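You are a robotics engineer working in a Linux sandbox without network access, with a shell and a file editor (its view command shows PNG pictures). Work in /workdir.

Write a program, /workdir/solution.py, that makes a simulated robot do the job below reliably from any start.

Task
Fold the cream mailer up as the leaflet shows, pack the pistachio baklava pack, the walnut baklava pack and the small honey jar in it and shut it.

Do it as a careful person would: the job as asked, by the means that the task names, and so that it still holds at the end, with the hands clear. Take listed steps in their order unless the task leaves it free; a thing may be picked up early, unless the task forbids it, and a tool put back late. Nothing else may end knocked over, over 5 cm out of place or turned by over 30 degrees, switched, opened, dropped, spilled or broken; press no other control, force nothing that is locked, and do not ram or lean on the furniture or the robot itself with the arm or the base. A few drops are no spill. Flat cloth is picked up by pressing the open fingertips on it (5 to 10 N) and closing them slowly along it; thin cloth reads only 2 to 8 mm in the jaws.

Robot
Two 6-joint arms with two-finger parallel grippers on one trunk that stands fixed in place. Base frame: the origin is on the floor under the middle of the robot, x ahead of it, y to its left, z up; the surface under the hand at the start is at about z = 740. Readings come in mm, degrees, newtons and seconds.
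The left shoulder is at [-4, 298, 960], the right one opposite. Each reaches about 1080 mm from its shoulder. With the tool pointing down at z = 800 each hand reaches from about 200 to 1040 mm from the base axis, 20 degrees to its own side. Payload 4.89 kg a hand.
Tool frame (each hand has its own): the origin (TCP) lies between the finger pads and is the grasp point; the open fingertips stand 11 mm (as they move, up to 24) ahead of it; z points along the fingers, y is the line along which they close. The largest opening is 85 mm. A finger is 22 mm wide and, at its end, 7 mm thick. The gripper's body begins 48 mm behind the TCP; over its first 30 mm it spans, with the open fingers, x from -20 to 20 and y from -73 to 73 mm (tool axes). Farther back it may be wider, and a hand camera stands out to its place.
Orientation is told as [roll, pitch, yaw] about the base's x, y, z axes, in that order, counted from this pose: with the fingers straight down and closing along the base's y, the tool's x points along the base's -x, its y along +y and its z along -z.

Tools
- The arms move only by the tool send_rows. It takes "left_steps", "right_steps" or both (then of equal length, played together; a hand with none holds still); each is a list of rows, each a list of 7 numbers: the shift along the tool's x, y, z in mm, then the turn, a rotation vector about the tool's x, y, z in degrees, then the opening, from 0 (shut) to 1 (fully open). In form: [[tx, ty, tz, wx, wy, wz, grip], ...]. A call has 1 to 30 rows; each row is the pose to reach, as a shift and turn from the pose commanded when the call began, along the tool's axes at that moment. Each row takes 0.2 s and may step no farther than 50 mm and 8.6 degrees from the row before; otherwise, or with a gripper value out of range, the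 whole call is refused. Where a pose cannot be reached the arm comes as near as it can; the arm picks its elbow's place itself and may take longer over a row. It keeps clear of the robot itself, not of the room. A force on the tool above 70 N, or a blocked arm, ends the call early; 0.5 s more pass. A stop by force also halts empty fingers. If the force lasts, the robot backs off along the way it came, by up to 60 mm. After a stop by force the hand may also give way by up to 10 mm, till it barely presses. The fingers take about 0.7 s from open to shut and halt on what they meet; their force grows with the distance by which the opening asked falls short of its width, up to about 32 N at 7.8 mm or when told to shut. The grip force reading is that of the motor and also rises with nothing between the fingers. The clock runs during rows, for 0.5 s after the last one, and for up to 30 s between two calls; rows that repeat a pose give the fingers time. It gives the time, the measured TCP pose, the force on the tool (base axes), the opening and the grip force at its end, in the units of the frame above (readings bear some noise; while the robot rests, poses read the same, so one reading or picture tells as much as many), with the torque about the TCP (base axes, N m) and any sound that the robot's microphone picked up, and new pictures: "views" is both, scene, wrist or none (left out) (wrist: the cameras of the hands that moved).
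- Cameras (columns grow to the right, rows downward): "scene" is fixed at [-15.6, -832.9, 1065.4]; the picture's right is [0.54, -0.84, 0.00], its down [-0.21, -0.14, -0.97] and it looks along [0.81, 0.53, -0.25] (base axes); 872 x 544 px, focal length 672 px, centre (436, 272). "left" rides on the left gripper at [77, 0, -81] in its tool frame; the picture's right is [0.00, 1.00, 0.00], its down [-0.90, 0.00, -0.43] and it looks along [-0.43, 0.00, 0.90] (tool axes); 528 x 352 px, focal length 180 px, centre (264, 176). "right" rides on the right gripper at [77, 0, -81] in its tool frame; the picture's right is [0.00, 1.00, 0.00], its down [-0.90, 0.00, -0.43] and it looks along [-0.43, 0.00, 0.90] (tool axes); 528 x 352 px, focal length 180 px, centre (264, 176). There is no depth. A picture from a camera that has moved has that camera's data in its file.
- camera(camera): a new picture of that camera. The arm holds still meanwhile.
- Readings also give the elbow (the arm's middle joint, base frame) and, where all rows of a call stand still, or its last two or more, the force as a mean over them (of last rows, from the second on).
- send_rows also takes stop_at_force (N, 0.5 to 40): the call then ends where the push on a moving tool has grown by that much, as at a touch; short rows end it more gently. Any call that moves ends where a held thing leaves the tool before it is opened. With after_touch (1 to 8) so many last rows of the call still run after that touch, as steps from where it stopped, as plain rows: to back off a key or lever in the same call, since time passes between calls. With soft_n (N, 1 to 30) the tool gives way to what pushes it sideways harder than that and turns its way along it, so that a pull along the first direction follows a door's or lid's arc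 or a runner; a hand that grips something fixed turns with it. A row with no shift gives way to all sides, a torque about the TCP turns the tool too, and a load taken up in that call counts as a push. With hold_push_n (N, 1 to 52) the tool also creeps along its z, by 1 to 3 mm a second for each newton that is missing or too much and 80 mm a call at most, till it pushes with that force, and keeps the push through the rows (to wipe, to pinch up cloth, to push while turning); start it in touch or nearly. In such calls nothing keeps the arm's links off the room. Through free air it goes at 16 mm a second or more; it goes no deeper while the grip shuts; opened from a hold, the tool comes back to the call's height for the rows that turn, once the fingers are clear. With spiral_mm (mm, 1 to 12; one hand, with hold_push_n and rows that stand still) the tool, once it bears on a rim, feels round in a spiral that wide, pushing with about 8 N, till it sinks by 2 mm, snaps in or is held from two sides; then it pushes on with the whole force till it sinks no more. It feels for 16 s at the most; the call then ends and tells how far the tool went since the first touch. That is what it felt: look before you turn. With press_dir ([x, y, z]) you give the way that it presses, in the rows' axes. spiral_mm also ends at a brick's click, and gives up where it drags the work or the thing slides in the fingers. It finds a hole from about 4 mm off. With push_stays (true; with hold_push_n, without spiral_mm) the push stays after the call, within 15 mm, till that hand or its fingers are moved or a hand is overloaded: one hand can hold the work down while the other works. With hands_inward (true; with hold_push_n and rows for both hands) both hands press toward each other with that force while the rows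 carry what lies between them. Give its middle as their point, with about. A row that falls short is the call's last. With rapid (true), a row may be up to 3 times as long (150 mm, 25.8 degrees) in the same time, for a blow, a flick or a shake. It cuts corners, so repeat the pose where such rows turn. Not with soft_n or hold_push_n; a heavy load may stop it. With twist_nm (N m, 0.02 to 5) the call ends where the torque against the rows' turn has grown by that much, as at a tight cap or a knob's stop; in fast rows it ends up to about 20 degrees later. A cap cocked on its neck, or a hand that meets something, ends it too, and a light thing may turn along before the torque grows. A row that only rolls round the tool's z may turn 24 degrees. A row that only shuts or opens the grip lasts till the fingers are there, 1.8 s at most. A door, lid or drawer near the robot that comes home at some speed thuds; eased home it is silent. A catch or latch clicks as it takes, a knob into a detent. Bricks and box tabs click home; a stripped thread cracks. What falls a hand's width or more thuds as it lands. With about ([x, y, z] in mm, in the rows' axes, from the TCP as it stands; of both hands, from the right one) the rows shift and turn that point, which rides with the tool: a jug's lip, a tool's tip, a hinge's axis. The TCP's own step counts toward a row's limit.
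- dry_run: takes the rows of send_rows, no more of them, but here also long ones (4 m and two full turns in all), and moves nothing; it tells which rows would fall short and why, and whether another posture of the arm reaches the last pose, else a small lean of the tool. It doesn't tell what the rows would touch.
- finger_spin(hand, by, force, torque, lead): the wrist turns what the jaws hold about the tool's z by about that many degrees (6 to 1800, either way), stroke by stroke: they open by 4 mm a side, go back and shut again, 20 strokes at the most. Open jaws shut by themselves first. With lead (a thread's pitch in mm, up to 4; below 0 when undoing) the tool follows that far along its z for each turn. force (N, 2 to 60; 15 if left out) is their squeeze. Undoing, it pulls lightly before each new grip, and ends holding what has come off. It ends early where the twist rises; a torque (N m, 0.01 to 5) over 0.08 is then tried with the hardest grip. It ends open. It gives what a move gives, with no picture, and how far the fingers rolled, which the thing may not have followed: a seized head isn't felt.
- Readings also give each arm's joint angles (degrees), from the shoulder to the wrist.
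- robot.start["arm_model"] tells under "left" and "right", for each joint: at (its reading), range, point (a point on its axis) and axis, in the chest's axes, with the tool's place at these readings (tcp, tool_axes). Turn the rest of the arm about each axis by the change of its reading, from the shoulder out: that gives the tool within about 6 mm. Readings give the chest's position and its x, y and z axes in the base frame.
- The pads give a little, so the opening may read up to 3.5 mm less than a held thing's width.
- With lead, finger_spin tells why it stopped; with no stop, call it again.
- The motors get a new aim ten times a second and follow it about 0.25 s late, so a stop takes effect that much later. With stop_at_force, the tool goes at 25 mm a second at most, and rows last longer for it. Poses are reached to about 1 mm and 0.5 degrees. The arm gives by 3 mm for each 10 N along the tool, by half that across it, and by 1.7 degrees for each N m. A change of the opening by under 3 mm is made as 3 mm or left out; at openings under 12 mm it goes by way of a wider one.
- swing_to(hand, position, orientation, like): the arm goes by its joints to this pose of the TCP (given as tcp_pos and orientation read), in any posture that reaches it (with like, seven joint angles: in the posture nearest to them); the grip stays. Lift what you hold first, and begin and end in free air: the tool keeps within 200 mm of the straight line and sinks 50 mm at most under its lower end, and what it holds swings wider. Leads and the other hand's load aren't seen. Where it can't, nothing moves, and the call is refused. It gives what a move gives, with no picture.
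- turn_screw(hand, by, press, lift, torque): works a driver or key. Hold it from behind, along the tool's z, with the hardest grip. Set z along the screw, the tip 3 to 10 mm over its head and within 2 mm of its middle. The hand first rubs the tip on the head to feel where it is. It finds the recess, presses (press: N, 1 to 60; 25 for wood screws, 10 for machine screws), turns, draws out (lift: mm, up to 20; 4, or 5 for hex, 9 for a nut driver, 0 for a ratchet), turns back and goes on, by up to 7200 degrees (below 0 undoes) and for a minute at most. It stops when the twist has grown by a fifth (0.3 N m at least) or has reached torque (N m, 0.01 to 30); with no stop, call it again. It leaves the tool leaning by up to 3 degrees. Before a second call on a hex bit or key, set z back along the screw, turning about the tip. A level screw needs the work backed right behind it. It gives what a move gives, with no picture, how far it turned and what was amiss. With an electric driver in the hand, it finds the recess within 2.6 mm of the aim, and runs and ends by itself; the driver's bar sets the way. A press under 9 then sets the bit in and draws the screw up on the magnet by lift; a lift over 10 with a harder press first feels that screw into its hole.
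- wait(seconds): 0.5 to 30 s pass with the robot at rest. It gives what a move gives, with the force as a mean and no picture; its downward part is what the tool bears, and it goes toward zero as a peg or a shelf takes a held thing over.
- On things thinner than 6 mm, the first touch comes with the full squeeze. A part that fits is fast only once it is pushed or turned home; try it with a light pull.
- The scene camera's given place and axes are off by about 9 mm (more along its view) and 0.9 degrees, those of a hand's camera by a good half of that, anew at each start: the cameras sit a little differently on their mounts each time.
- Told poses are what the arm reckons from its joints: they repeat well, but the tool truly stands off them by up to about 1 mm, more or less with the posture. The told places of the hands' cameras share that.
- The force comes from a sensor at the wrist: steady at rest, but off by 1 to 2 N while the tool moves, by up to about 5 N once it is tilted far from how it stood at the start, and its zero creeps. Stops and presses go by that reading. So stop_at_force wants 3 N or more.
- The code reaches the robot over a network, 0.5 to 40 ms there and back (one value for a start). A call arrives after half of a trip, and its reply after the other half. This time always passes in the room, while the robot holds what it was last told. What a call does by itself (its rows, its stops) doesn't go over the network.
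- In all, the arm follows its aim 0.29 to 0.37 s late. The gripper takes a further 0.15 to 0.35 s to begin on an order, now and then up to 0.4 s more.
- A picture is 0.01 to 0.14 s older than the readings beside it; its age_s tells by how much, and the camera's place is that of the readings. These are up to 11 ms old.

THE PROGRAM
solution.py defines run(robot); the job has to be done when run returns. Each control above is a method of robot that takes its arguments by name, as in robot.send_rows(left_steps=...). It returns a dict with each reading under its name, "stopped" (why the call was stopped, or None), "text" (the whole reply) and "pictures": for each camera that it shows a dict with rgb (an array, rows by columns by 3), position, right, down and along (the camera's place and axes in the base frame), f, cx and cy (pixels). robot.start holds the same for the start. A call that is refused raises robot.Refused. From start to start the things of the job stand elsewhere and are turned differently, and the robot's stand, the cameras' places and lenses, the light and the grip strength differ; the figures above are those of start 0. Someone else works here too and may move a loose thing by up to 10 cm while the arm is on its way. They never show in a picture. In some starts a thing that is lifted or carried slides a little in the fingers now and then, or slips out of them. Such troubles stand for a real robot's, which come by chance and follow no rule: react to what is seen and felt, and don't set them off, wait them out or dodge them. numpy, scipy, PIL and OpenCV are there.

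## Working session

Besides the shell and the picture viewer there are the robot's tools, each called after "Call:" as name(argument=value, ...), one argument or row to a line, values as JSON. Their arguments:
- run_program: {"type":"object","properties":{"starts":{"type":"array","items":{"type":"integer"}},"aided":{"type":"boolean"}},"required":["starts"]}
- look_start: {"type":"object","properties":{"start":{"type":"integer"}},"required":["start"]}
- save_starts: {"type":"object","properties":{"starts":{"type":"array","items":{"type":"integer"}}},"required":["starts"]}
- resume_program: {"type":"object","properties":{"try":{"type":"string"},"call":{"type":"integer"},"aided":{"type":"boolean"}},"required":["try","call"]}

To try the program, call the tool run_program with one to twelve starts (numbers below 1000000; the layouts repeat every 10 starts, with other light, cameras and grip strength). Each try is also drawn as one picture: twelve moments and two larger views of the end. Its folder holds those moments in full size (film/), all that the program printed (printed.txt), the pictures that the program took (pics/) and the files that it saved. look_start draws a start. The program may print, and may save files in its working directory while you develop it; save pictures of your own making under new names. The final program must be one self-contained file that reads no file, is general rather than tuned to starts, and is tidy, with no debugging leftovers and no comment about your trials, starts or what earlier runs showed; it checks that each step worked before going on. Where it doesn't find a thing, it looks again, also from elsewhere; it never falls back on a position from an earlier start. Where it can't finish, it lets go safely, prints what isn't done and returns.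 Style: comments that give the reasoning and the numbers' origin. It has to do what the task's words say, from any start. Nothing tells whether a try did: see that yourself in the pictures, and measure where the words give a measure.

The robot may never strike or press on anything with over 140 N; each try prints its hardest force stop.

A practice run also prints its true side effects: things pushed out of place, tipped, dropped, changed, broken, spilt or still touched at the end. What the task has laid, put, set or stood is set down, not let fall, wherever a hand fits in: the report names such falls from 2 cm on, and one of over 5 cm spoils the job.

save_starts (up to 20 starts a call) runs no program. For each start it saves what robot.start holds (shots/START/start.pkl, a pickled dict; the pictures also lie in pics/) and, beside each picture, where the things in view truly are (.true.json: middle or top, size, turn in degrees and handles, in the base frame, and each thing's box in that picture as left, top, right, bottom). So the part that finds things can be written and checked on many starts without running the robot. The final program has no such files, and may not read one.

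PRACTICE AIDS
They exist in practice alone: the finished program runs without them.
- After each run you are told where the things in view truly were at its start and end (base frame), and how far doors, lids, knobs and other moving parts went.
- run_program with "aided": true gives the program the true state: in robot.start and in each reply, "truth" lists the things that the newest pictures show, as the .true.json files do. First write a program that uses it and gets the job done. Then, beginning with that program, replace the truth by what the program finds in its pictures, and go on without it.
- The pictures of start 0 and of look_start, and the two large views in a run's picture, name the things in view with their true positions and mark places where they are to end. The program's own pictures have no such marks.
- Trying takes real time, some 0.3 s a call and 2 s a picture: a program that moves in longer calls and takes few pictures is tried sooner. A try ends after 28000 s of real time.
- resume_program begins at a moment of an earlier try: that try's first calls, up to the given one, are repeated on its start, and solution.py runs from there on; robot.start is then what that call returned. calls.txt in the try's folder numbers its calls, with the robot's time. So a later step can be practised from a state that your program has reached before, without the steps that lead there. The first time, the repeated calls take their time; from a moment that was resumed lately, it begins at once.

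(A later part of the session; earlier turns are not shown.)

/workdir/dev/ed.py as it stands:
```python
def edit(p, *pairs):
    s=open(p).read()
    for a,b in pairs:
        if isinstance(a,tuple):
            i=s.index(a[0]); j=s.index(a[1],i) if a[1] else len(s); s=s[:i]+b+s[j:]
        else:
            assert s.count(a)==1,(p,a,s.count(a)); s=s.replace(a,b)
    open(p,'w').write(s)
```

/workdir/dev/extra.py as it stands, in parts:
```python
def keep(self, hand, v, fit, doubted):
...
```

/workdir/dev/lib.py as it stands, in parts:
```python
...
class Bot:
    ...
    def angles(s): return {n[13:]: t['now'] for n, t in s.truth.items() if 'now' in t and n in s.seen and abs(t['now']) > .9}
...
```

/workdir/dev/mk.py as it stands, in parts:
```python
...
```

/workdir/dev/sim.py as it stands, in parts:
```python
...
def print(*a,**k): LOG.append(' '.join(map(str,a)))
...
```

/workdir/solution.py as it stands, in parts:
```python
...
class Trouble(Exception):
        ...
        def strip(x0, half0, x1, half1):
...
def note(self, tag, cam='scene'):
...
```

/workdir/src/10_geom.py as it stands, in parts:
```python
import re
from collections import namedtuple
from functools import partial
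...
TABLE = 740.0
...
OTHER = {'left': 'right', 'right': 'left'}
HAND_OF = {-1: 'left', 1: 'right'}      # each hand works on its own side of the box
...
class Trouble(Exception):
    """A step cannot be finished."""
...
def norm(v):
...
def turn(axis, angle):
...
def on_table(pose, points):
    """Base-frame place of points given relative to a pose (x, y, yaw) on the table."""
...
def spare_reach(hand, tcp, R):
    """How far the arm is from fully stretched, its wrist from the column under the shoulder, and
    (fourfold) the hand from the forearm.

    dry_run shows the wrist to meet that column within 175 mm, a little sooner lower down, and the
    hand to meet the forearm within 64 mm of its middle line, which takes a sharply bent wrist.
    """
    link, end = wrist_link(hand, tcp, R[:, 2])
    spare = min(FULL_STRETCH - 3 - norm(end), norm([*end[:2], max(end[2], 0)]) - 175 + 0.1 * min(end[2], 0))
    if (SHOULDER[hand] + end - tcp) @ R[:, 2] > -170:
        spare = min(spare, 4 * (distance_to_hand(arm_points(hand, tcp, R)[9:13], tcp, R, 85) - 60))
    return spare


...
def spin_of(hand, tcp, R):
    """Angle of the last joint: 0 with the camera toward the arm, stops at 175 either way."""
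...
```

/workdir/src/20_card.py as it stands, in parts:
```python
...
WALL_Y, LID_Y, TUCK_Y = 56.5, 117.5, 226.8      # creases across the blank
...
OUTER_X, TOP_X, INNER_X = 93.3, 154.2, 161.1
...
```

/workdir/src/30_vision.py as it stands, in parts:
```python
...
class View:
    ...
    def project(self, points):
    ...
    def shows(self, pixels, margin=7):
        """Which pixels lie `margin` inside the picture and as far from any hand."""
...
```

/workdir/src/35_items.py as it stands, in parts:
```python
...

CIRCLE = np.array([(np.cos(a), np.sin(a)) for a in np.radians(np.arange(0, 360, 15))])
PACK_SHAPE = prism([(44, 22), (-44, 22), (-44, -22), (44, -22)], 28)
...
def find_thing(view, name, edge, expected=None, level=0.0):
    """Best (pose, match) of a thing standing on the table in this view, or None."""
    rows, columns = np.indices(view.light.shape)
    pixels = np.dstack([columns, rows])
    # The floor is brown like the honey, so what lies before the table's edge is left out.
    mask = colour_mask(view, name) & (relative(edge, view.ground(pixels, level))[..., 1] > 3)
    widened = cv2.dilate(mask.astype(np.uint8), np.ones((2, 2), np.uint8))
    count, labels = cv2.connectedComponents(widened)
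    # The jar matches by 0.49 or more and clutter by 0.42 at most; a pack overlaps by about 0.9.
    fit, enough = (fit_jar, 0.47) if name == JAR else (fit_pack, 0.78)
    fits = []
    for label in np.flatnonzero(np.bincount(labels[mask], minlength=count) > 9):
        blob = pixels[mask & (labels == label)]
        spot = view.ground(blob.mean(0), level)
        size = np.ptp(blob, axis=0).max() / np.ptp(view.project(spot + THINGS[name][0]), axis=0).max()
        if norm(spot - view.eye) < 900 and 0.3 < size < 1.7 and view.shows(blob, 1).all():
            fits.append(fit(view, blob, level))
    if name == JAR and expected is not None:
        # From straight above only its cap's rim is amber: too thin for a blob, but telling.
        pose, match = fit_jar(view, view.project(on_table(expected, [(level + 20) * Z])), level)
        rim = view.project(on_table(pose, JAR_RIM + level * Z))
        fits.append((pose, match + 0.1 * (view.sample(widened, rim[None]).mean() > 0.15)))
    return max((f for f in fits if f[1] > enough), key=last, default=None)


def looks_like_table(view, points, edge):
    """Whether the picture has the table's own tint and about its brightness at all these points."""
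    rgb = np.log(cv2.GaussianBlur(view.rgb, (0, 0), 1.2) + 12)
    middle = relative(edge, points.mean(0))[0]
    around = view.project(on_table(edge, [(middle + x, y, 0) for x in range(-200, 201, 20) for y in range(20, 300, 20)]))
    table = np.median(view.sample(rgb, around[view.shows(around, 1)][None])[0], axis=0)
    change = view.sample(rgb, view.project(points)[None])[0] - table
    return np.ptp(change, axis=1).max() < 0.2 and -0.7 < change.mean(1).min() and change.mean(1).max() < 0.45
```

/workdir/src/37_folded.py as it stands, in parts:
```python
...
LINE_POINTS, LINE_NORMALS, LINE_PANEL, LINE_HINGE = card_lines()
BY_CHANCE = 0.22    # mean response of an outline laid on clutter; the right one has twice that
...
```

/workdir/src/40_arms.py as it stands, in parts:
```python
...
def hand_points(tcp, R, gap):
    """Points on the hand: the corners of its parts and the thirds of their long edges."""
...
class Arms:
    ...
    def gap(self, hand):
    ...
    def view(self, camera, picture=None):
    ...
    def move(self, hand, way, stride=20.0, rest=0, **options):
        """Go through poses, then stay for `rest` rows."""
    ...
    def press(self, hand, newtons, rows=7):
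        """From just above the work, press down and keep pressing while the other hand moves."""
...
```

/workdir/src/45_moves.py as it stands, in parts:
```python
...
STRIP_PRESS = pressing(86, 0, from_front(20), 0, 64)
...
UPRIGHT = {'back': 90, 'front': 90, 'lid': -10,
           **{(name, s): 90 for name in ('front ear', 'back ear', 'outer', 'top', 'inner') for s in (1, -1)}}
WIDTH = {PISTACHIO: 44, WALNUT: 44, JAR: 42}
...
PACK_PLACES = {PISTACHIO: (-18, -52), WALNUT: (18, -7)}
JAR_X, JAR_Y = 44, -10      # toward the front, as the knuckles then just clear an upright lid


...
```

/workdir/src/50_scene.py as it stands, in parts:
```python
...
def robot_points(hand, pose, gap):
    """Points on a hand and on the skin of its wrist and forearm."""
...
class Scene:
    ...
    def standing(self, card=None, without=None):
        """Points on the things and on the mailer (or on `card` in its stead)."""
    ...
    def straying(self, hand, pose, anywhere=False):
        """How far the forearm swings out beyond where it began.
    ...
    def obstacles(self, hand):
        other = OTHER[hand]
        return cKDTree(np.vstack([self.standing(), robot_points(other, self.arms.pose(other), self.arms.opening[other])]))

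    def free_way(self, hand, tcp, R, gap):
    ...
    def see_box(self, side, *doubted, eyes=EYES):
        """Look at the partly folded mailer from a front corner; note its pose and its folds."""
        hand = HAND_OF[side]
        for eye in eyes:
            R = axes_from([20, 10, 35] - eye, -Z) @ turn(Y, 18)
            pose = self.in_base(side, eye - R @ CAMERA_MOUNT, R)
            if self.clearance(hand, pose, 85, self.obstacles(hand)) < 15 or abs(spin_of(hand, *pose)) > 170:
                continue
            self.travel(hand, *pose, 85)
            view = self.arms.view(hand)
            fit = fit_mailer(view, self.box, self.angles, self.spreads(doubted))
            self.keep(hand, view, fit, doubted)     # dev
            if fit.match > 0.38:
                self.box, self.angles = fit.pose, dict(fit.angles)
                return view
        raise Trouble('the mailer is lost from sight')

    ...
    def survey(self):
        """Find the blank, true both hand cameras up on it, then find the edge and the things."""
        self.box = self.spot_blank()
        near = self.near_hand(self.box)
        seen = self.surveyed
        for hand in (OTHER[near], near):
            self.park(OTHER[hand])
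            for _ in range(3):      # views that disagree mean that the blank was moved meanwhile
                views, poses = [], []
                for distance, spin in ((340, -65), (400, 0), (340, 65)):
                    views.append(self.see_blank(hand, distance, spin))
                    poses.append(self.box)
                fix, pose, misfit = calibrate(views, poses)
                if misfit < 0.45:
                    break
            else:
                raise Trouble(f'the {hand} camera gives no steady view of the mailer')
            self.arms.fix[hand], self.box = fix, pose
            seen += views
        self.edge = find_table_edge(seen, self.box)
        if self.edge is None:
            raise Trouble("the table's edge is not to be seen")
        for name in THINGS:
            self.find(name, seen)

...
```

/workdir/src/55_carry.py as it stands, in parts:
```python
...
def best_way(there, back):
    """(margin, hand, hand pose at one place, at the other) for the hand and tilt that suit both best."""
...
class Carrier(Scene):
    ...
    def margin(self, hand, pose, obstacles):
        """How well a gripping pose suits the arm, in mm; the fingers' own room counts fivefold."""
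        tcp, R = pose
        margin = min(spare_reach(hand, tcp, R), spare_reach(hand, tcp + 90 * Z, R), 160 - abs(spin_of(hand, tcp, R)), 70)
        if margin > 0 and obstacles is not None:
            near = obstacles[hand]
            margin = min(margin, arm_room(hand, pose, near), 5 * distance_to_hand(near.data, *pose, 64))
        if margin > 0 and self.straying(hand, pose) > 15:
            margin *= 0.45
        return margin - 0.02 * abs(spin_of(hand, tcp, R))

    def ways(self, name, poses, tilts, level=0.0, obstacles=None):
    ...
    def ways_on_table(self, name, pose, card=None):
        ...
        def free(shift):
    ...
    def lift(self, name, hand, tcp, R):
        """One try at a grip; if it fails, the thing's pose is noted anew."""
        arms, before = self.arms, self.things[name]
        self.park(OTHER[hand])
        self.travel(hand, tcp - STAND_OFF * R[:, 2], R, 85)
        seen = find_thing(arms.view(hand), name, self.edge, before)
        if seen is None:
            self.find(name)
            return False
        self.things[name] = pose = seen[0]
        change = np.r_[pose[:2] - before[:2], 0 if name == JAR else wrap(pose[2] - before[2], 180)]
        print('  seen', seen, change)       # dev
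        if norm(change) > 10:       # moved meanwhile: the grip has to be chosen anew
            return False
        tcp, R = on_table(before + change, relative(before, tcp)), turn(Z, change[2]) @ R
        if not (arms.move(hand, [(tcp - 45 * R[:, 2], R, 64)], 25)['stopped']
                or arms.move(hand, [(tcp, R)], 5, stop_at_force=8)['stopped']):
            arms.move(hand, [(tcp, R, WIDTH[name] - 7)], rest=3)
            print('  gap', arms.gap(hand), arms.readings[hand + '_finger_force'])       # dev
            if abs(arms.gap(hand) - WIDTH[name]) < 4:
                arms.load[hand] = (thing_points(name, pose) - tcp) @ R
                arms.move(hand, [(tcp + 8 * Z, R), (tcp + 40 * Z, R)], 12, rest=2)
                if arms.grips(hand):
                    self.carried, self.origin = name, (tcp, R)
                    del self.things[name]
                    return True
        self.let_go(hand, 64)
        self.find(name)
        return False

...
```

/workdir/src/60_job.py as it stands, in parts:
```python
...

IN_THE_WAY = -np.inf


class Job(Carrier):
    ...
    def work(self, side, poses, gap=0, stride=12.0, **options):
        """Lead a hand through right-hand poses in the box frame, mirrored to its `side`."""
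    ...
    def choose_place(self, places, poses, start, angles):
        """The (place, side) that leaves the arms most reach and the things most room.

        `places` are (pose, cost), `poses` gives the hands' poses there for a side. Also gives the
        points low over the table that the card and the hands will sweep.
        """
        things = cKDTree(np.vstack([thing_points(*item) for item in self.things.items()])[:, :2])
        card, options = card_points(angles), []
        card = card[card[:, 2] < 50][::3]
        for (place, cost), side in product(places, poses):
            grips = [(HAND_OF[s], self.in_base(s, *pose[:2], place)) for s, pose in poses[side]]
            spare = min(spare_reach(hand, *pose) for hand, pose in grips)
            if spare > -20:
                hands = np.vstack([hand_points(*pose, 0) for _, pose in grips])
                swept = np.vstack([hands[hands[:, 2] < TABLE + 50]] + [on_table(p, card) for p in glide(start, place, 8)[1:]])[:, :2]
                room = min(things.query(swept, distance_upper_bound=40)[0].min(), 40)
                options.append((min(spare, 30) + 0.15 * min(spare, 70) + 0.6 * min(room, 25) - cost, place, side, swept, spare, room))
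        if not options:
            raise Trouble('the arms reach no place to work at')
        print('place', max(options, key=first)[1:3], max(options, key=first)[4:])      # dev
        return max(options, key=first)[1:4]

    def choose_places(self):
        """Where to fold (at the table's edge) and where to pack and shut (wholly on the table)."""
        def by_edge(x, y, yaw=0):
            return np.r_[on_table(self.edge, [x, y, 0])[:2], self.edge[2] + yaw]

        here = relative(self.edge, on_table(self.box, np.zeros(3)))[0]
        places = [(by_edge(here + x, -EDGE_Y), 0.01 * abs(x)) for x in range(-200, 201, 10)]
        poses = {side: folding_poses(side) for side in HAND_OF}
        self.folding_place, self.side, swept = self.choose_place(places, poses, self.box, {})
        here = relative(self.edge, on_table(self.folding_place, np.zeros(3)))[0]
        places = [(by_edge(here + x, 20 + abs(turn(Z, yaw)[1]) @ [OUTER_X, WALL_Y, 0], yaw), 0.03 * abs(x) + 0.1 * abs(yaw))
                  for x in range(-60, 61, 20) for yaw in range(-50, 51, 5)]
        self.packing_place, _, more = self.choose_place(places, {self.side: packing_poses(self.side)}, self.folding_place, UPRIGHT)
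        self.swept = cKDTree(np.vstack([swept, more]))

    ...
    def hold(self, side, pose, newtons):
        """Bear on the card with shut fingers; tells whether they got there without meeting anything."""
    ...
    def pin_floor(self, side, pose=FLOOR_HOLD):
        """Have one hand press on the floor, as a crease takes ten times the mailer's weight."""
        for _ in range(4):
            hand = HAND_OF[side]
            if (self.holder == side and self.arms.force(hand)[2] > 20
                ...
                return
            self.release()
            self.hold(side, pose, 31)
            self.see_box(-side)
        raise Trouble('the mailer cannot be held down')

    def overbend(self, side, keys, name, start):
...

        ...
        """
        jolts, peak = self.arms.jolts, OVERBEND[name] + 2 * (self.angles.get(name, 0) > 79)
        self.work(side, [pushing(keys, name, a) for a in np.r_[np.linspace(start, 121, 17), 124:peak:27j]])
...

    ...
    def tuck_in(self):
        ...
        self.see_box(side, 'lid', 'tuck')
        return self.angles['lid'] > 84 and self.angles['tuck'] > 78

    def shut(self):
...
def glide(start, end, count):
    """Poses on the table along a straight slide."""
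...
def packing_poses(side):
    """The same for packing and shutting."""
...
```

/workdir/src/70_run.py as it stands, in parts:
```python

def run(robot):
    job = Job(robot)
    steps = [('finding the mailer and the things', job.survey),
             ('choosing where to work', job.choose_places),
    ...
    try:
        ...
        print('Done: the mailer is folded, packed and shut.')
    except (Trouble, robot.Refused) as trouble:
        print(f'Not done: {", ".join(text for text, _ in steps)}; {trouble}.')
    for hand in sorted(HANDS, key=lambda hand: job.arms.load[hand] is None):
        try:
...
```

```bash
cd /workdir; for f in runs/0[456]*/log.txt; do awk -v f=$f '/^  gap/{g=$2; getline n; if(g>40 && n !~ /held [0-9]/) {print f": "$0" | "n; getline n; print "      "n; getline n; print "      "n;}} /lost/{print f": "$0}' $f; done | cut -c1-200; echo; grep -h "held [0-9]" runs/0[456]*/log.txt | sed 's/[][]/ /g' | awk '{d=sqrt($5*$5+$6*$6+$7*$7); if(d>4||$9>2)print}'; grep -l "held [0-9]" runs/0[456]*/log.txt | wc -l
```

```text
runs/048_start0/log.txt:   gap 44.1 18.9 |    ! stopped in row 7 (right hand): the force on the tool changed by as much as was asked; the commanded pose now lies on the row's line, as far along as the
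        down [1.1 0.3 0.1] [-0.1 -0.1  1.1]
      ready? walnut baklava pack 69.74938037566656
runs/048_start3/log.txt:   gap 43.9 23.2 |    ! stopped in row 7 (right hand): the force on the tool changed by as much as was asked; the commanded pose now lies on the row's line, as far along as the
        down [-0.4  0.   0.5] [ 0.4 -0.2  0. ]
      ready? pistachio baklava pack 69.74427649004816
runs/048_start3/log.txt:   gap 43.9 23.0 |    ! stopped in row 7 (right hand): the force on the tool changed by as much as was asked; the commanded pose now lies on the row's line, as far along as the
        down [-0.   0.2  1.5] [0.3 0.  0.8]
      ready? walnut baklava pack 69.69079916473497
runs/048_start3/log.txt:   gap 43.9 23.8 |    ! stopped in row 7 (right hand): the force on the tool changed by as much as was asked; the commanded pose now lies on the row's line, as far along as the
        down [0.2 0.4 0.4] [0.3 0.4 0.3]
      see 15 r m 0.51 moved [-7.  1. -0.] err [1. 0. 1.]  | 
runs/048_start3/log.txt:   gap 43.9 23.6 |    ! stopped in row 7 (right hand): the force on the tool changed by as much as was asked; the commanded pose now lies on the row's line, as far along as the
        down [ 0.2 -0.3  0.5] [-0.4 -0.1 -0.2]
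      see 16 r m 0.48 moved [-3. -1.  0.] err [1. 0. 1.]  | front=91
runs/048_start3/log.txt:   gap 41.5 14.3 |    ! stopped in row 7 (right hand): the force on the tool changed by as much as was asked; the commanded pose now lies on the row's line, as far along as the
        down [-0.2  0.4 -0.3] [-0.4  0.2 -0.1]
      see 17 r m 0.49 moved [0. 1. 0.] err [0. 0. 1.]  | lid=-9
runs/048_start6/log.txt:   gap 44.0 17.4 |    ! stopped in row 7 (left hand): the force on the tool changed by as much as was asked; the commanded pose now lies on the row's line, as far along as the 
        down [0.7 0.6 0.8] [ 0.1 -0.6  1.3]
      see 15 l m 0.58 moved [ 7. -0.  0.] err [-0.  1. -1.]  | 
runs/048_start6/log.txt:   gap 44.0 15.8 |    ! stopped in row 7 (left hand): the force on the tool changed by as much as was asked; the commanded pose now lies on the row's line, as far along as the 
        down [0.1 0.1 0.5] [-0.6  0.   1.3]
      see 16 l m 0.54 moved [3. 0. 0.] err [-0.  1. -1.]  | 
runs/049_start20/log.txt:   gap 44.1 22.0 |    ! stopped in row 7 (right hand): the force on the tool changed by as much as was asked; the commanded pose now lies on the row's line, as far along as th
        down [0.3 0.1 0.2] [-0.5 -0.9  0.8]
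      ready? walnut baklava pack 69.71865133041233
runs/049_start20/log.txt:   gap 44.4 21.5 |    ! stopped in row 7 (right hand): the force on the tool changed by as much as was asked; the commanded pose now lies on the row's line, as far along as th
        down [0.4 0.  0.2] [-0.6  0.   1.1]
      see 15 r m 0.54 moved [-7. -0.  0.] err [ 1. -1.  1.]  | 
runs/049_start20/log.txt:   gap 44.1 21.4 |    ! stopped in row 7 (right hand): the force on the tool changed by as much as was asked; the commanded pose now lies on the row's line, as far along as th
        down [-0.1 -0.3  1.2] [-0.3  0.1  0.8]
      see 16 r m 0.51 moved [-2.  0. -0.] err [ 0. -0.  1.]  | 
runs/049_start20/log.txt:   gap 41.5 17.1 |    ! stopped in row 6 (right hand): the held thing left the tool; the commanded pose is now the measured one
        pick small honey jar right 68.34253098557694 [ 0.  0. -1.]
        seen (array([ 441.1, -519.2,    0. ]), np.float64(0.5299076264624922)) [ 2.7 -0.5  0. ]
runs/049_start20/log.txt:   gap 41.5 17.7 |    ! stopped in row 7 (right hand): the force on the tool changed by as much as was asked; the commanded pose now lies on the row's line, as far along as th
        down [ 0.2 -0.6  0.6] [-0.2  0.3  0.5]
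      see 17 r m 0.49 moved [0. 1. 0.] err [ 0. -1.  1.]  | lid=-9
runs/049_start21/log.txt:   gap 44.0 20.9 |    ! stopped in row 7 (right hand): the force on the tool changed by as much as was asked; the commanded pose now lies on the row's line, as far along as th
        down [ 0.  -0.4  1. ] [0.2 0.1 1.2]
      ready? pistachio baklava pack 69.73656690452319
runs/049_start21/log.txt:   gap 44.0 21.1 |    ! stopped in row 5 (right hand): the held thing left the tool; the commanded pose is now the measured one
        down [-0.  -0.3 -3.4] [-0.3 -0.2  1. ]
      ready? walnut baklava pack -1
runs/049_start21/log.txt:   gap 44.4 21.0 |    ! stopped in row 7 (right hand): the force on the tool changed by as much as was asked; the commanded pose now lies on the row's line, as far along as th
        down [ 1.2 -0.2  0.5] [ 0.8 -0.5  1.8]
      ready? walnut baklava pack 50.374656610389295
runs/049_start21/log.txt:   gap 44.0 20.8 |    ! stopped in row 5 (right hand): the held thing left the tool; the commanded pose is now the measured one
        down [-0.9 -0.8 -2.9] [0.3 0.4 0. ]
      see 15 r m 0.59 moved [ 0. -0.  0.] err [1. 0. 1.]  | 
runs/049_start21/log.txt:   gap 44.0 20.7 |    ! stopped in row 7 (right hand): the force on the tool changed by as much as was asked; the commanded pose now lies on the row's line, as far along as th
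        down [ 1.5 -0.1  0.5] [ 0.4 -0.4  1.2]
      see 16 r m 0.54 moved [-4.  0.  0.] err [ 1. -0.  1.]  | 
runs/049_start21/log.txt:   gap 41.4 17.4 |    ! stopped in row 7 (right hand): the force on the tool changed by as much as was asked; the commanded pose now lies on the row's line, as far along as th
        down [ 0.3 -0.3  0.8] [0.2 0.3 0.4]
      see 17 r m 0.53 moved [0. 1. 1.] err [-0. -1.  1.]  | lid=-8
runs/049_start24/log.txt:   gap 43.9 23.3 |    ! stopped in row 7 (right hand): the force on the tool changed by as much as was asked; the commanded pose now lies on the row's line, as far along as th
        down [-0.1  0.4  0.5] [-0.6  1.3  2.9]
      ready? pistachio baklava pack 69.73838284734717
runs/049_start24/log.txt:   gap 43.9 23.1 |    ! stopped in row 7 (right hand): the force on the tool changed by as much as was asked; the commanded pose now lies on the row's line, as far along as th
        down [ 0.  -0.9  4.4] [-0.1  1.8  1.2]
      ready? walnut baklava pack 58.32338179113134
runs/049_start24/log.txt:   gap 41.6 23.2 |    ! stopped in row 7 (right hand): the force on the tool changed by as much as was asked; the commanded pose now lies on the row's line, as far along as th
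        down [-0.3 -0.9  0.5] [1.1 0.7 0.4]
      ready? small honey jar 31.304505253165118
runs/049_start24/log.txt:   gap 43.9 23.8 |    ! stopped in row 7 (right hand): the force on the tool changed by as much as was asked; the commanded pose now lies on the row's line, as far along as th
        down [ 0.3 -0.5  0. ] [0.8 0.5 1.1]
      see 15 r m 0.34 moved [-11.   0.  -0.] err [ 2. -1.  0.] lid-7 | 
runs/049_start24/log.txt: TROUBLE j.pack(PISTACHIO) the mailer is lost from sight
runs/049_start25/log.txt: TROUBLE j.survey() the flat mailer is lost from sight
runs/049_start26/log.txt:   gap 44.0 21.4 |    ! stopped in row 7 (left hand): the force on the tool changed by as much as was asked; the commanded pose now lies on the row's line, as far along as the
        down [ 0.5 -0.2  0.2] [-0.1 -0.4  0.6]
      see 15 l m 0.57 moved [9. 0. 0.] err [-2.  1. -1.]  | 
runs/049_start26/log.txt:   gap 44.0 21.4 |    ! stopped in row 7 (left hand): the force on the tool changed by as much as was asked; the commanded pose now lies on the row's line, as far along as the
        down [ 0.1 -0.1  0.3] [0.2 0.  0.2]
      see 16 l m 0.54 moved [ 4.  0. -0.] err [-1.  1. -1.]  | 
runs/049_start26/log.txt:   gap 41.6 16.9 |    ! stopped in row 7 (left hand): the force on the tool changed by as much as was asked; the commanded pose now lies on the row's line, as far along as the
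        down [ 0.4 -0.2  0.5] [ 0.1 -0.4  0.7]
      see 17 l m 0.53 moved [-1.  3. -2.] err [-1. -1. -1.]  | lid=-7
runs/049_start27/log.txt: TROUBLE j.survey() the flat mailer is lost from sight
runs/049_start29/log.txt:   gap 44.0 34.7 | TROUBLE j.pack(PISTACHIO) the left hand finds no free way
      TROUBLE j.pack(PISTACHIO) the left hand finds no free way
      TROUBLE j.pack(PISTACHIO) the left hand finds no free way
runs/057_start29/log.txt:   gap 44.0 37.6 | TROUBLE j.pack(PISTACHIO) the left hand finds no free way
        held 15 off (tool) [ 0.2 -0.6 -0.6] tilt 0
         ! stopped in row 6 (left hand): the force on the tool changed by as much as was asked; the commanded pose now lies on the row's line, as far along as the tool got

  held 17 off (tool)  -3.1  0.2  2.8  tilt 1
  held 23 off (tool)  3.6 0.3 3.6  tilt 3
  held 15 off (tool)  1.2 0.1 7.   tilt 1
  held 22 off (tool)  2.6 0.4 5.7  tilt 2
  held 0 off (tool)   2.5 -0.   3.6  tilt 1
  held 1 off (tool)  -2.3 -0.8  3.6  tilt 1
  held 0 off (tool)   1.1 -1.9  3.4  tilt 1
23
```

```bash
cd /workdir; cat > /tmp/k1.py <<'E'
exec(open('/workdir/dev/load.py').read())
from collections import defaultdict
D=defaultdict(list); M=[]
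for f in sorted(glob.glob('/workdir/runs/0[56]*/keep.pkl')):
    if f<'/workdir/runs/057': continue
    K=[k for k in pickle.load(open(f,'rb')) if 'fit' in k]
    for k in K:
        pose,ang,ev,m=k['fit']; M.append((round(m,2),f[14:25],k['doubted']))
        for n in k['doubted']:
            D[(n if isinstance(n,str) else n[0],k['angles'][n])].append((ang[n],k['tang'].get(n,np.nan)))
for k,v in D.items():
    v=np.array(v); print(k,len(v),'seen',v[:,0].min().round(1),np.median(v[:,0]).round(1),v[:,0].max().round(1),'true',np.nanmin(v[:,1]),np.nanmax(v[:,1]))
print(sorted(M,key=lambda m:m[0])[:10])
E
python3 /tmp/k1.py; grep -h "gripped" runs/06[13]*/log.txt runs/05[78]*/log.txt | cut -c1-18 | sort | uniq -c; grep -c "^edge" runs/06[13]*/log.txt; grep -h "^edge" runs/063*/log.txt | tr '\n' ' '
```

```text
('back', 85) 20 seen 85.4 86.8 88.3 true 82.5 88.4
('front', 87) 20 seen 86.4 88.6 90.4 true 88.0 91.9
('back ear', 91) 40 seen 87.5 89.5 91.2 true 88.0 91.1
('front ear', 91) 40 seen 91.0 92.3 93.7 true 90.0 93.9
('lid', 69) 18 seen 70.0 71.1 72.9 true 68.7 69.5
('tuck', 25) 18 seen 23.9 26.0 31.0 true 24.6 25.8
('lid', 44) 18 seen 44.4 45.6 48.3 true 44.0 45.6
('tuck', 62) 18 seen 60.9 63.3 65.2 true 62.5 63.8
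('lid', 90) 18 seen 91.3 92.7 95.2 true 91.5 91.5
('tuck', 88) 18 seen 80.6 82.7 87.0 true 88.1 88.1
[(np.float64(0.44), '063_start39', ('lid', 'tuck')), (np.float64(0.46), '063_start37', ('lid', 'tuck')), (np.float64(0.47), '058_start36', ('lid', 'tuck')), (np.float64(0.48), '061_start29', ('lid', 'tuck')), (np.float64(0.48), '063_start32', ('lid', 'tuck')), (np.float64(0.49), '057_start27', ('lid', 'tuck')), (np.float64(0.49), '058_start33', ('lid', 'tuck')), (np.float64(0.5), '057_start22', ('lid', 'tuck')), (np.float64(0.51), '057_start21', ('lid', 'tuck')), (np.float64(0.51), '058_start28', ('lid', 'tuck'))]
      1 gripped 2.9 3.2 L 
      1 gripped 3.1 2.9 L 
      3 gripped 3.1 3.1 L 
      1 gripped 3.2 2.7 L 
      2 gripped 3.2 2.8 L 
      1 gripped 3.2 2.9 L 
      6 gripped 3.2 3.2 L 
      1 gripped 3.3 3.0 L 
      1 gripped 4.8 3.2 L 
      1 gripped 5.9 3.3 L 
runs/061_start29/log.txt:4
runs/061_start30/log.txt:3
runs/061_start31/log.txt:3
runs/061_start32/log.txt:0
runs/063_start32/log.txt:4
runs/063_start34/log.txt:4
runs/063_start35/log.txt:4
runs/063_start37/log.txt:4
runs/063_start38/log.txt:3
runs/063_start39/log.txt:4
edge [-155.2  -61.5] edge [1.5 0. ] edge [17.1  6.1] edge [3.4 3.2] edge [-172.1  -37.9] edge [-4.5  0.4] edge [-3.3  0.3] edge [5.  4.4] edge [-201.1  -44.3] edge [-3.  -0.1] edge [ 3.8 13.4] edge [1.2 0.6] edge [-126.1 -164. ] edge [ 1.1 -0.3] edge [17.2  4.5] edge [1.2 0.7] edge [ -55.7 -104.4] edge [-3.   0.3] edge [7.3 6.8] edge [ -82.8 -124.2] edge [ 0.8 -3.4] edge [14.7  6.4] edge [-2.6 -2.2] 
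```

```bash
cd /workdir; cat > dev/final.py <<'E'
"""src/*.py without the dev lines -> solution.py"""
import glob,re
L=''.join(open(f).read() for f in sorted(glob.glob('/workdir/src/*.py'))).split('\n')
out='\n'.join(l for l in L if not l.rstrip().endswith('# dev') and not l.strip().startswith('self.note('))
compile(out,'solution.py','exec'); open('/workdir/solution.py','w').write(out)
print(out.count('\n'),'lines')
for i,l in enumerate(out.split('\n'),1):
    if len(l)>120: print(i,len(l),l.strip()[:150])
E
python3 dev/final.py; python3 -m pyflakes solution.py 2>&1 | head; python3 - <<'E'
import ast,re,collections
s=open('/workdir/solution.py').read(); t=ast.parse(s)
names=[n.name for n in ast.walk(t) if isinstance(n,(ast.FunctionDef,ast.ClassDef))]+[x.id for n in t.body if isinstance(n,ast.Assign) for g in n.targets for x in ast.walk(g) if isinstance(x,ast.Name)]
print('used once:',[n for n in names if len(re.findall(r'\b%s\b'%n,s))<2])
E
```

```text
2082 lines
620 121 around = view.project(on_table(edge, [(middle + x, y, 0) for x in range(-200, 201, 20) for y in range(20, 300, 20)]))
684 121 points, tangents = (np.einsum('nij,nj->ni', R, v[self.chosen]) for v in (LINE_POINTS, np.cross(Z, LINE_NORMALS)))
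1221 122 return cKDTree(np.vstack([self.standing(), robot_points(other, self.arms.pose(other), self.arms.opening[other])]))
1419 121 margin = min(spare_reach(hand, tcp, R), spare_reach(hand, tcp + 90 * Z, R), 160 - abs(spin_of(hand, tcp, R)), 70)
1461 125 margin, shift = max(((min(best_way(self.ways_on_table(name, pose + shift), goal)[0], 35) - 0.03 * norm(shift), shift)
1602 133 swept = np.vstack([hands[hands[:, 2] < TABLE + 50]] + [on_table(p, card) for p in glide(start, place, 8)[1:]])[:, :2]
1604 134 options.append((min(spare, 30) + 0.15 * min(spare, 70) + 0.6 * min(room, 25) - cost, place, side, swept, spare, room))
1619 124 places = [(by_edge(here + x, 20 + abs(turn(Z, yaw)[1]) @ [OUTER_X, WALL_Y, 0], yaw), 0.03 * abs(x) + 0.1 * abs(yaw))
1621 131 self.packing_place, _, more = self.choose_place(places, {self.side: packing_poses(self.side)}, self.folding_place, UPRIGHT)
1840 122 self.work(side, [(tcp - 85 * R[:, 2], R, gap), (STRIP_PRESS[0] + 10 * Z, STRIP_PRESS[1]), STRIP_PRESS], stride=20)
python3.13: No module named pyflakes
used once: ['run']
```

```bash
cd /workdir; cat > /tmp/e7.py <<'E'
exec(open('dev/ed.py').read())
edit('src/10_geom.py',
 ("import re\n",'''"""Fold the cream mailer, pack two baklava packs and a honey jar in it, and shut it.

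1. Survey: find the flat blank, true the hand cameras up on its known outline, and find the
   table's edge and the three things.
2. Choose where both arms reach the work, and move those things that would be in the way.
3. Slide the blank's front over the table's edge, where a finger gets under the card. Then follow
   the leaflet while one hand holds the floor down: back and front wall, ears, side walls.
4. Pack the things in the order given, looking at each just before it is gripped.
5. Bend the wings and the tuck in and press the lid home.

Every step is checked, by fitting a model of the creased card to a picture or by the fingers'
opening and the tabs' clicks, and is done again if it has failed. Units are mm, degrees and N.
"""
import re
'''),
 ('''    dry_run shows the wrist to meet that column within 175 mm, a little sooner lower down, and the
    hand to meet the forearm within 64 mm of its middle line, which takes a sharply bent wrist.
''','''    The limits are those of the robot's dry_run: the wrist meets that column within 175 mm, a little
    sooner lower down, and a sharply bent hand meets the forearm some 60 mm from its middle line.
'''))
edit('src/35_items.py',
 ('''    around = view.project(on_table(edge, [(middle + x, y, 0) for x in range(-200, 201, 20) for y in range(20, 300, 20)]))
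''','''    grid = [(middle + x, y, 0) for x in range(-200, 201, 20) for y in range(20, 300, 20)]
    around = view.project(on_table(edge, grid))
'''),
 ('''    return np.ptp(change''','''    # In logarithms, so that a shadow (half the light) changes all three colours alike.
    return np.ptp(change'''),
 ("    # The jar matches by 0.49 or more and clutter by 0.42 at most; a pack overlaps by about 0.9.\n",
  "    # A jar's outline matches by a half or more and clutter by about 0.4; a pack overlaps by about 0.9.\n"),
 ("CIRCLE = np.array(","# Sizes as measured in pictures from the hand cameras.\nCIRCLE = np.array("))
edit('src/37_folded.py',
 ('''        points, tangents = (np.einsum('nij,nj->ni', R, v[self.chosen]) for v in (LINE_POINTS, np.cross(Z, LINE_NORMALS)))
''','''        points, tangents = (np.einsum('nij,nj->ni', R, v[self.chosen])
                            for v in (LINE_POINTS, np.cross(Z, LINE_NORMALS)))
'''))
edit('src/50_scene.py',
 ('''        other = OTHER[hand]
        return cKDTree(np.vstack([self.standing(), robot_points(other, self.arms.pose(other), self.arms.opening[other])]))
''','''        """What a hand has to keep clear of now."""
        other = OTHER[hand]
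        arm = robot_points(other, self.arms.pose(other), self.arms.opening[other])
        return cKDTree(np.vstack([self.standing(), arm]))
'''),
 ("            if fit.match > 0.38:\n","            if fit.match > 1.7 * BY_CHANCE:\n"),
 ("                if misfit < 0.45:\n","                if misfit < 0.45:       # pixels; a blank that lies still fits to about 0.2\n"))
edit('src/55_carry.py',
 ('''        margin = min(spare_reach(hand, tcp, R), spare_reach(hand, tcp + 90 * Z, R), 160 - abs(spin_of(hand, tcp, R)), 70)
''','''        spin = abs(spin_of(hand, tcp, R))
        margin = min(spare_reach(hand, tcp, R), spare_reach(hand, tcp + 90 * Z, R), 160 - spin, 70)
'''),
 ('''        if margin > 0 and self.straying(hand, pose) > 15:
            margin *= 0.45
        return margin - 0.02 * abs(spin_of(hand, tcp, R))
''','''        if margin > 0 and self.straying(hand, pose) > 15:       # only if the other hand is much worse off
            margin *= 0.45
        return margin - 0.02 * spin
'''),
 ('''        margin, shift = max(((min(best_way(self.ways_on_table(name, pose + shift), goal)[0], 35) - 0.03 * norm(shift), shift)
                             for shift in shifts if free(shift)), key=first, default=(-1, None))
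''','''        def merit(shift):       # no farther than it takes for an easy grip
            return min(best_way(self.ways_on_table(name, pose + shift), goal)[0], 35) - 0.03 * norm(shift)

        margin, shift = max(((merit(shift), shift) for shift in shifts if free(shift)), key=first, default=(-1, None))
'''),
 ('''            arms.move(hand, [(tcp, R, WIDTH[name] - 7)], rest=3)
''','''            arms.move(hand, [(tcp, R, WIDTH[name] - 7)], rest=3)        # 7 mm short gives nearly the full grip
'''),
 ('''            if abs(arms.gap(hand) - WIDTH[name]) < 4:
''','''            if abs(arms.gap(hand) - WIDTH[name]) < 4:       # the pads give by up to 3.5 mm
'''))
edit('src/60_job.py',
 (("                hands = np.vstack([hand_points(*pose, 0)","    def choose_places("),
'''                hands = np.vstack([hand_points(*pose, 0) for _, pose in grips])
                sliding = [on_table(p, card) for p in glide(start, place, 8)[1:]]
                swept = np.vstack([hands[hands[:, 2] < TABLE + 50], *sliding])[:, :2]
                room = min(things.query(swept, distance_upper_bound=40)[0].min(), 40)
                # Reach counts most, since things that are in the way can be moved.
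                merit = min(spare, 30) + 0.15 * min(spare, 70) + 0.6 * min(room, 25) - cost
                options.append((merit, place, side, swept))
        if not options:
            raise Trouble('the arms reach no place to work at')
        print('place', max(options, key=first)[:3])      # dev
        return max(options, key=first)[1:]

'''),
 ('''        places = [(by_edge(here + x, 20 + abs(turn(Z, yaw)[1]) @ [OUTER_X, WALL_Y, 0], yaw), 0.03 * abs(x) + 0.1 * abs(yaw))
                  for x in range(-60, 61, 20) for yaw in range(-50, 51, 5)]
        self.packing_place, _, more = self.choose_place(places, {self.side: packing_poses(self.side)}, self.folding_place, UPRIGHT)
''','''        places = [(by_edge(here + x, 20 + abs(turn(Z, yaw)[1]) @ [OUTER_X, WALL_Y, 0], yaw),
                   0.03 * abs(x) + 0.1 * abs(yaw)) for x in range(-60, 61, 20) for yaw in range(-50, 51, 5)]
        poses = {self.side: packing_poses(self.side)}
        self.packing_place, _, more = self.choose_place(places, poses, self.folding_place, UPRIGHT)
'''),
 ('''        self.work(side, [(tcp - 85 * R[:, 2], R, gap), (STRIP_PRESS[0] + 10 * Z, STRIP_PRESS[1]), STRIP_PRESS], stride=20)
        self.arms.press(HAND_OF[side], 24, 11)
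''','''        above = STRIP_PRESS[0] + 10 * Z, STRIP_PRESS[1]
        self.work(side, [(tcp - 85 * R[:, 2], R, gap), above, STRIP_PRESS], stride=20)
        self.arms.press(HAND_OF[side], 24, 11)      # the tabs click at about 6 N; more sets the wall square
'''),
 ("        return self.angles['lid'] > 84 and self.angles['tuck'] > 78\n",
  "        # Only a tuck that is inside holds the lid down; by then little of it shows.\n        return self.angles['lid'] > 84 and self.angles['tuck'] > 72\n"),
 ("IN_THE_WAY = -np.inf\n","IN_THE_WAY = -np.inf        # the readiness of a thing that the card or a hand would sweep away\n"),
 ("            self.hold(side, pose, 31)\n","            self.hold(side, pose, 31)       # enough friction against the 5 N or so that bend a wall\n"))
edit('src/70_run.py',
 ("def run(robot):\n","def run(robot):\n    \"\"\"Do the job's steps in order. Whatever stops them, the hands let go and back away.\"\"\"\n"),
 ("    except (Trouble, robot.Refused) as trouble:\n        print(f'Not done","    except Exception as trouble:\n        print(f'Not done"))
E
python3 /tmp/e7.py; python3 dev/final.py; python3 dev/sim.py 2 4
```

```text
2111 lines
2 ok cpu 11 draws 0 {'reach': 30, 'spin': 70, 'stray': -287, 'arm-arm': 42, 'arm-hand': 52}
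4 ok cpu 11 draws 0 {'reach': 11, 'spin': 37, 'stray': -181, 'arm-arm': 42, 'arm-hand': 52}
```

```bash
cd /workdir; cat > /tmp/e8.py <<'E'
exec(open('dev/ed.py').read())
edit('src/45_moves.py',("JAR_X, JAR_Y = 44, -10      # toward the front, as the knuckles then just clear an upright lid\n",
 "# Midway between the second pack and the wing; toward the front, so that the knuckles clear the lid.\nJAR_X, JAR_Y = 47, -10\n"))
edit('src/60_job.py',("2 * (self.angles.get(name, 0) > 79)","2 * (79 < self.angles.get(name, 0) <= 83)"))
E
python3 /tmp/e8.py; python3 dev/mk.py 063_start37:back "print(j.raise_back_wall())" "print(j.raise_front_wall())" "print(j.raise_front_wall())" "print([j.fold_ear(s,n) for s,n in product((-j.side,j.side),EAR_KEYS)])" "print([j.roll_side(s) for s in (j.side,-j.side)])"; cut -d'|' -f1,2 runs/063_start37/marks.txt
```

```text
resume 063_start37 call 51
j.survey()|27.2
j.choose_places()|30.1
j.put_things_ready()|33.5
back|121.3
front|192.2
ears|293.0
j.fold_up()|406.3
j.pack(PISTACHIO)|480.0
j.pack(WALNUT)|529.9
j.pack(JAR)|564.9
bent|626.8
j.shut()|678.3
```

Call:
resume_program(
  try="063_start37",
  call=51,
  aided=true,
)

```text
start 37: the program ran to its end; ended at 501 s after 142 calls; force stops 0; side effects: gift box is still touched; picture: runs/064_start37/film.png
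truly, at the start (base frame, mm): cream mailer middle [787.0, 249.0, 741.0], turned -83.0 degrees; pistachio baklava pack middle [735.0, 582.0, 754.0], turned -75.0 degrees; cream mailer inside top [791.0, 250.0, 743.0], turned -83.0 degrees; walnut baklava pack middle [901.0, 619.0, 754.0], turned -10.0 degrees; small honey jar middle [741.0, -57.0, 756.0], turned -45.0 degrees; cream mailer right front ear middle [717.0, 124.0, 741.0], turned to -0.0 degrees (shut 90.0, open 0.0); cream mailer left front ear middle [688.0, 352.0, 741.0], turned to -0.0 degrees (shut 90.0, open 0.0); cream mailer left inner wall middle [763.0, 439.0, 741.0], turned to 0.0 degrees (shut 90.0, open 0.0); cream mailer left wall top middle [767.0, 406.0, 741.0], turned to 0.0 degrees (shut 90.0, open 0.0); cream mailer front wall middle [701.0, 238.0, 741.0], turned to 0.0 degrees (shut 90.0, open 0.0); cream mailer left outer wall middle [772.0, 372.0, 741.0], turned to -0.0 degrees (shut 90.0, open 0.0); cream mailer right inner wall middle [811.0, 60.0, 741.0], turned to 0.0 degrees (shut 90.0, open 0.0); cream mailer right wall top middle [807.0, 93.0, 741.0], turned to 0.0 degrees (shut 90.0, open 0.0); cream mailer right outer wall middle [803.0, 126.0, 741.0], turned to -0.0 degrees (shut 90.0, open 0.0)
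truly, at the end (base frame, mm): cream mailer middle [645.0, 200.0, 741.0], turned -90.0 degrees; pistachio baklava pack middle [735.0, 582.0, 754.0], turned -75.0 degrees; cream mailer inside top [649.0, 200.0, 743.0], turned -90.0 degrees; walnut baklava pack middle [901.0, 619.0, 754.0], turned -10.0 degrees; small honey jar middle [741.0, -57.0, 756.0], turned -45.0 degrees; cream mailer back wall middle [701.0, 199.0, 772.0], turned to 90.0 degrees (shut 90.0, open 0.0); cream mailer left inner wall middle [646.0, 286.0, 772.0], turned to 85.9 degrees (shut 90.0, open 0.0); cream mailer front wall middle [589.0, 200.0, 772.0], turned to 90.8 degrees (shut 90.0, open 0.0); cream mailer left outer wall middle [646.0, 293.0, 772.0], turned to 89.6 degrees (shut 90.0, open 0.0); cream mailer left wall top middle [646.0, 290.0, 802.0], turned to 93.4 degrees (shut 90.0, open 0.0); cream mailer lid middle [713.0, 199.0, 856.0], turned to -12.2 degrees (shut 90.0, open 0.0); cream mailer right inner wall middle [644.0, 113.0, 772.0], turned to 85.2 degrees (shut 90.0, open 0.0); cream mailer right outer wall middle [644.0, 106.0, 772.0], turned to 89.5 degrees (shut 90.0, open 0.0); cream mailer right wall top middle [644.0, 110.0, 802.0], turned to 94.2 degrees (shut 90.0, open 0.0); cream mailer right front ear middle [613.0, 110.0, 770.0], turned to 89.5 degrees (shut 90.0, open 0.0); cream mailer left lid wing middle [711.0, 303.0, 858.0], turned to 8.4 degrees (shut 90.0, open 0.0)
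truly, parts that move: cream mailer right front ear turns from 90 (shut) to 0 (open) degrees: -0 at the start, -48 to 163.7 on the way, 89.5 at the end; cream mailer left front ear turns from 90 (shut) to 0 (open) degrees: -0 at the start, -48 to 164.1 on the way, 89.5 at the end; cream mailer left inner wall turns from 90 (shut) to 0 (open) degrees: 0 at the start, 0 to 109.5 on the way, 85.9 at the end; cream mailer left wall top turns from 90 (shut) to 0 (open) degrees: 0 at the start, -0.1 to 98.5 on the way, 93.4 at the end; cream mailer front wall turns from 90 (shut) to 0 (open) degrees: 0 at the start, 0 to 151.8 on the way, 90.8 at the end; cream mailer left outer wall turns from 90 (shut) to 0 (open) degrees: -0 at the start, -0 to 90.4 on the way, 89.6 at the end; cream mailer right inner wall turns from 90 (shut) to 0 (open) degrees: 0 at the start, 0 to 109.3 on the way, 85.2 at the end; cream mailer right wall top turns from 90 (shut) to 0 (open) degrees: 0 at the start, 0 to 98.3 on the way, 94.2 at the end
```

```bash
cd /workdir; cut -c1-190 runs/064_start37/log.txt | grep -v "held thing left"
```

```text
edge [17.2  4.5]
  slide [13.  -0.8 -2.4] left [-1.8 -0.  -0.5] agreed 0.67 [-3.8 -0.4 12.3] [-2.6  0.1  0. ]
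  slide [-2.2 -0.  -0.5] left [ 0.6 -1.7  0.2] agreed 0.53 [ 4.1  1.8 11.6] [-2.7  3.4 -0.3]
  slide [ 0.7 -2.1  0.2] left [ 0.4 -0.9  0.5] agreed 0.60 [ 0.3  4.7 12.8] [-2.4  3.  -0.9]
see 0 l m 0.65 moved [1. 1. 1.] err [-0. -1.  0.]  | wL=9 lid=-6 beL=-12 back=80
edge [-0.3 -1.3]
held L -0.1 0.4 -1.1 R 3.2 2.6 28.0 | [0. 1. 0.]  beR=-12
  peak L -3.8 0.9 18.5 R 2.5 1.8 26.5 | [0. 0. 0.]  lid=-28 beL=-53 back=154 beR=-57
see 1 l m 0.62 moved [ 1. -4. -0.] err [-0. -1. -0.] beR+14 | lid=-12 back=90 beR=-31
True
== print(j.raise_back_wall()) 190.6
edge [2.4 3.2]
see 2 r m 0.60 moved [0. 1. 1.] err [0. 0. 0.] beR+12 beL+11 | beL=-29
  peak L 1.0 0.1 30.6 R 0.9 -6.8 9.0 | [0. 1. 0.]  feL=-41 front=150 feR=-41
see 3 r m 0.60 moved [ 0.  1. -0.] err [1. 0. 0.] beR+10 beL+11 feL-6 | feL=-21 front=89 feR=-21
True
== print(j.raise_front_wall()) 241.8
edge [ 1.3 -0.6]
see 4 r m 0.63 moved [-1. -1.  0.] err [-0.  0.  0.] beR+8 beL+11 | 
  peak L 1.5 -1.4 31.0 R 1.9 -6.1 8.1 | [-1.  1.  0.]  feL=-48 front=152 feR=-48
see 5 r m 0.64 moved [-1.  0.  0.] err [-0. -0.  0.] beL+11 | feL=-26 front=91 feR=-26
True
== print(j.raise_front_wall()) 290.6
see 6 r m 0.66 moved [-0. -1.  0.] err [0. 0. 1.] beL+11 | 
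see 7 r m 0.64 moved [ 0.  0. -0.] err [ 1. -1.  0.] beR+27 beL+11 | 
see 8 r m 0.63 moved [ 0.  1. -0.] err [1. 0. 0.] beR+28 beL+11 | front=83 feR=91
see 9 l m 0.61 moved [-1. -1. -1.] err [ 1. -1. -0.] beR+28 beL+6 | 
see 10 l m 0.57 moved [-0.  1. -0.] err [ 1. -1. -0.] beR+28 feR+5 | beL=90 back=82
see 11 l m 0.60 moved [-1. -0. -0.] err [-0. -1. -1.] beR+28 feR+6 | feL=92 front=84
[np.False_, np.True_, np.True_, np.True_]
== print([j.fold_ear(s,n) for s,n in product((-j.side,j.side),EAR_KEYS)]) 388.1
see 12 l m 0.61 moved [0. 1. 0.] err [-0. -1. -0.] beR+28 feR+6 | front=91 back=91
rolled L 1.8 0.5 2.9 R 0.2 -0.4 30.9 | [-1.  1. -1.]  oL=90 tL=98 iL=60
pinched 9.6 L -3.5 0.1 4.5 R -0.1 -0.1 30.7 | [-1.  1. -1.]  feL=90 tL=71 iL=110
   ! heard: click, click
see 13 l m 0.58 moved [-0.  0. -0.] err [ 0. -0.  0.] beR+28 feR+8 | tL=93 iL=86
see 14 r m 0.60 moved [ 2. -0.  0.] err [1. 0. 1.] beR+28 | 
rolled L 2.0 -2.2 29.4 R -0.7 -0.1 1.1 | [-1.  2.  0.]  back=90 beR=-67 feR=90 oR=89 tR=98 iR=62
pinched 9.3 L 2.7 -2.2 29.4 R 3.5 -2.3 4.5 | [-1.  2.  0.]  beR=-72 oR=90 tR=71 iR=109
   ! heard: click, click
see 15 r m 0.54 moved [0. 1. 1.] err [ 1. -0.  1.]  | tR=94 iR=85
[True, True]
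== print([j.roll_side(s) for s in (j.side,-j.side)]) 498.5
```

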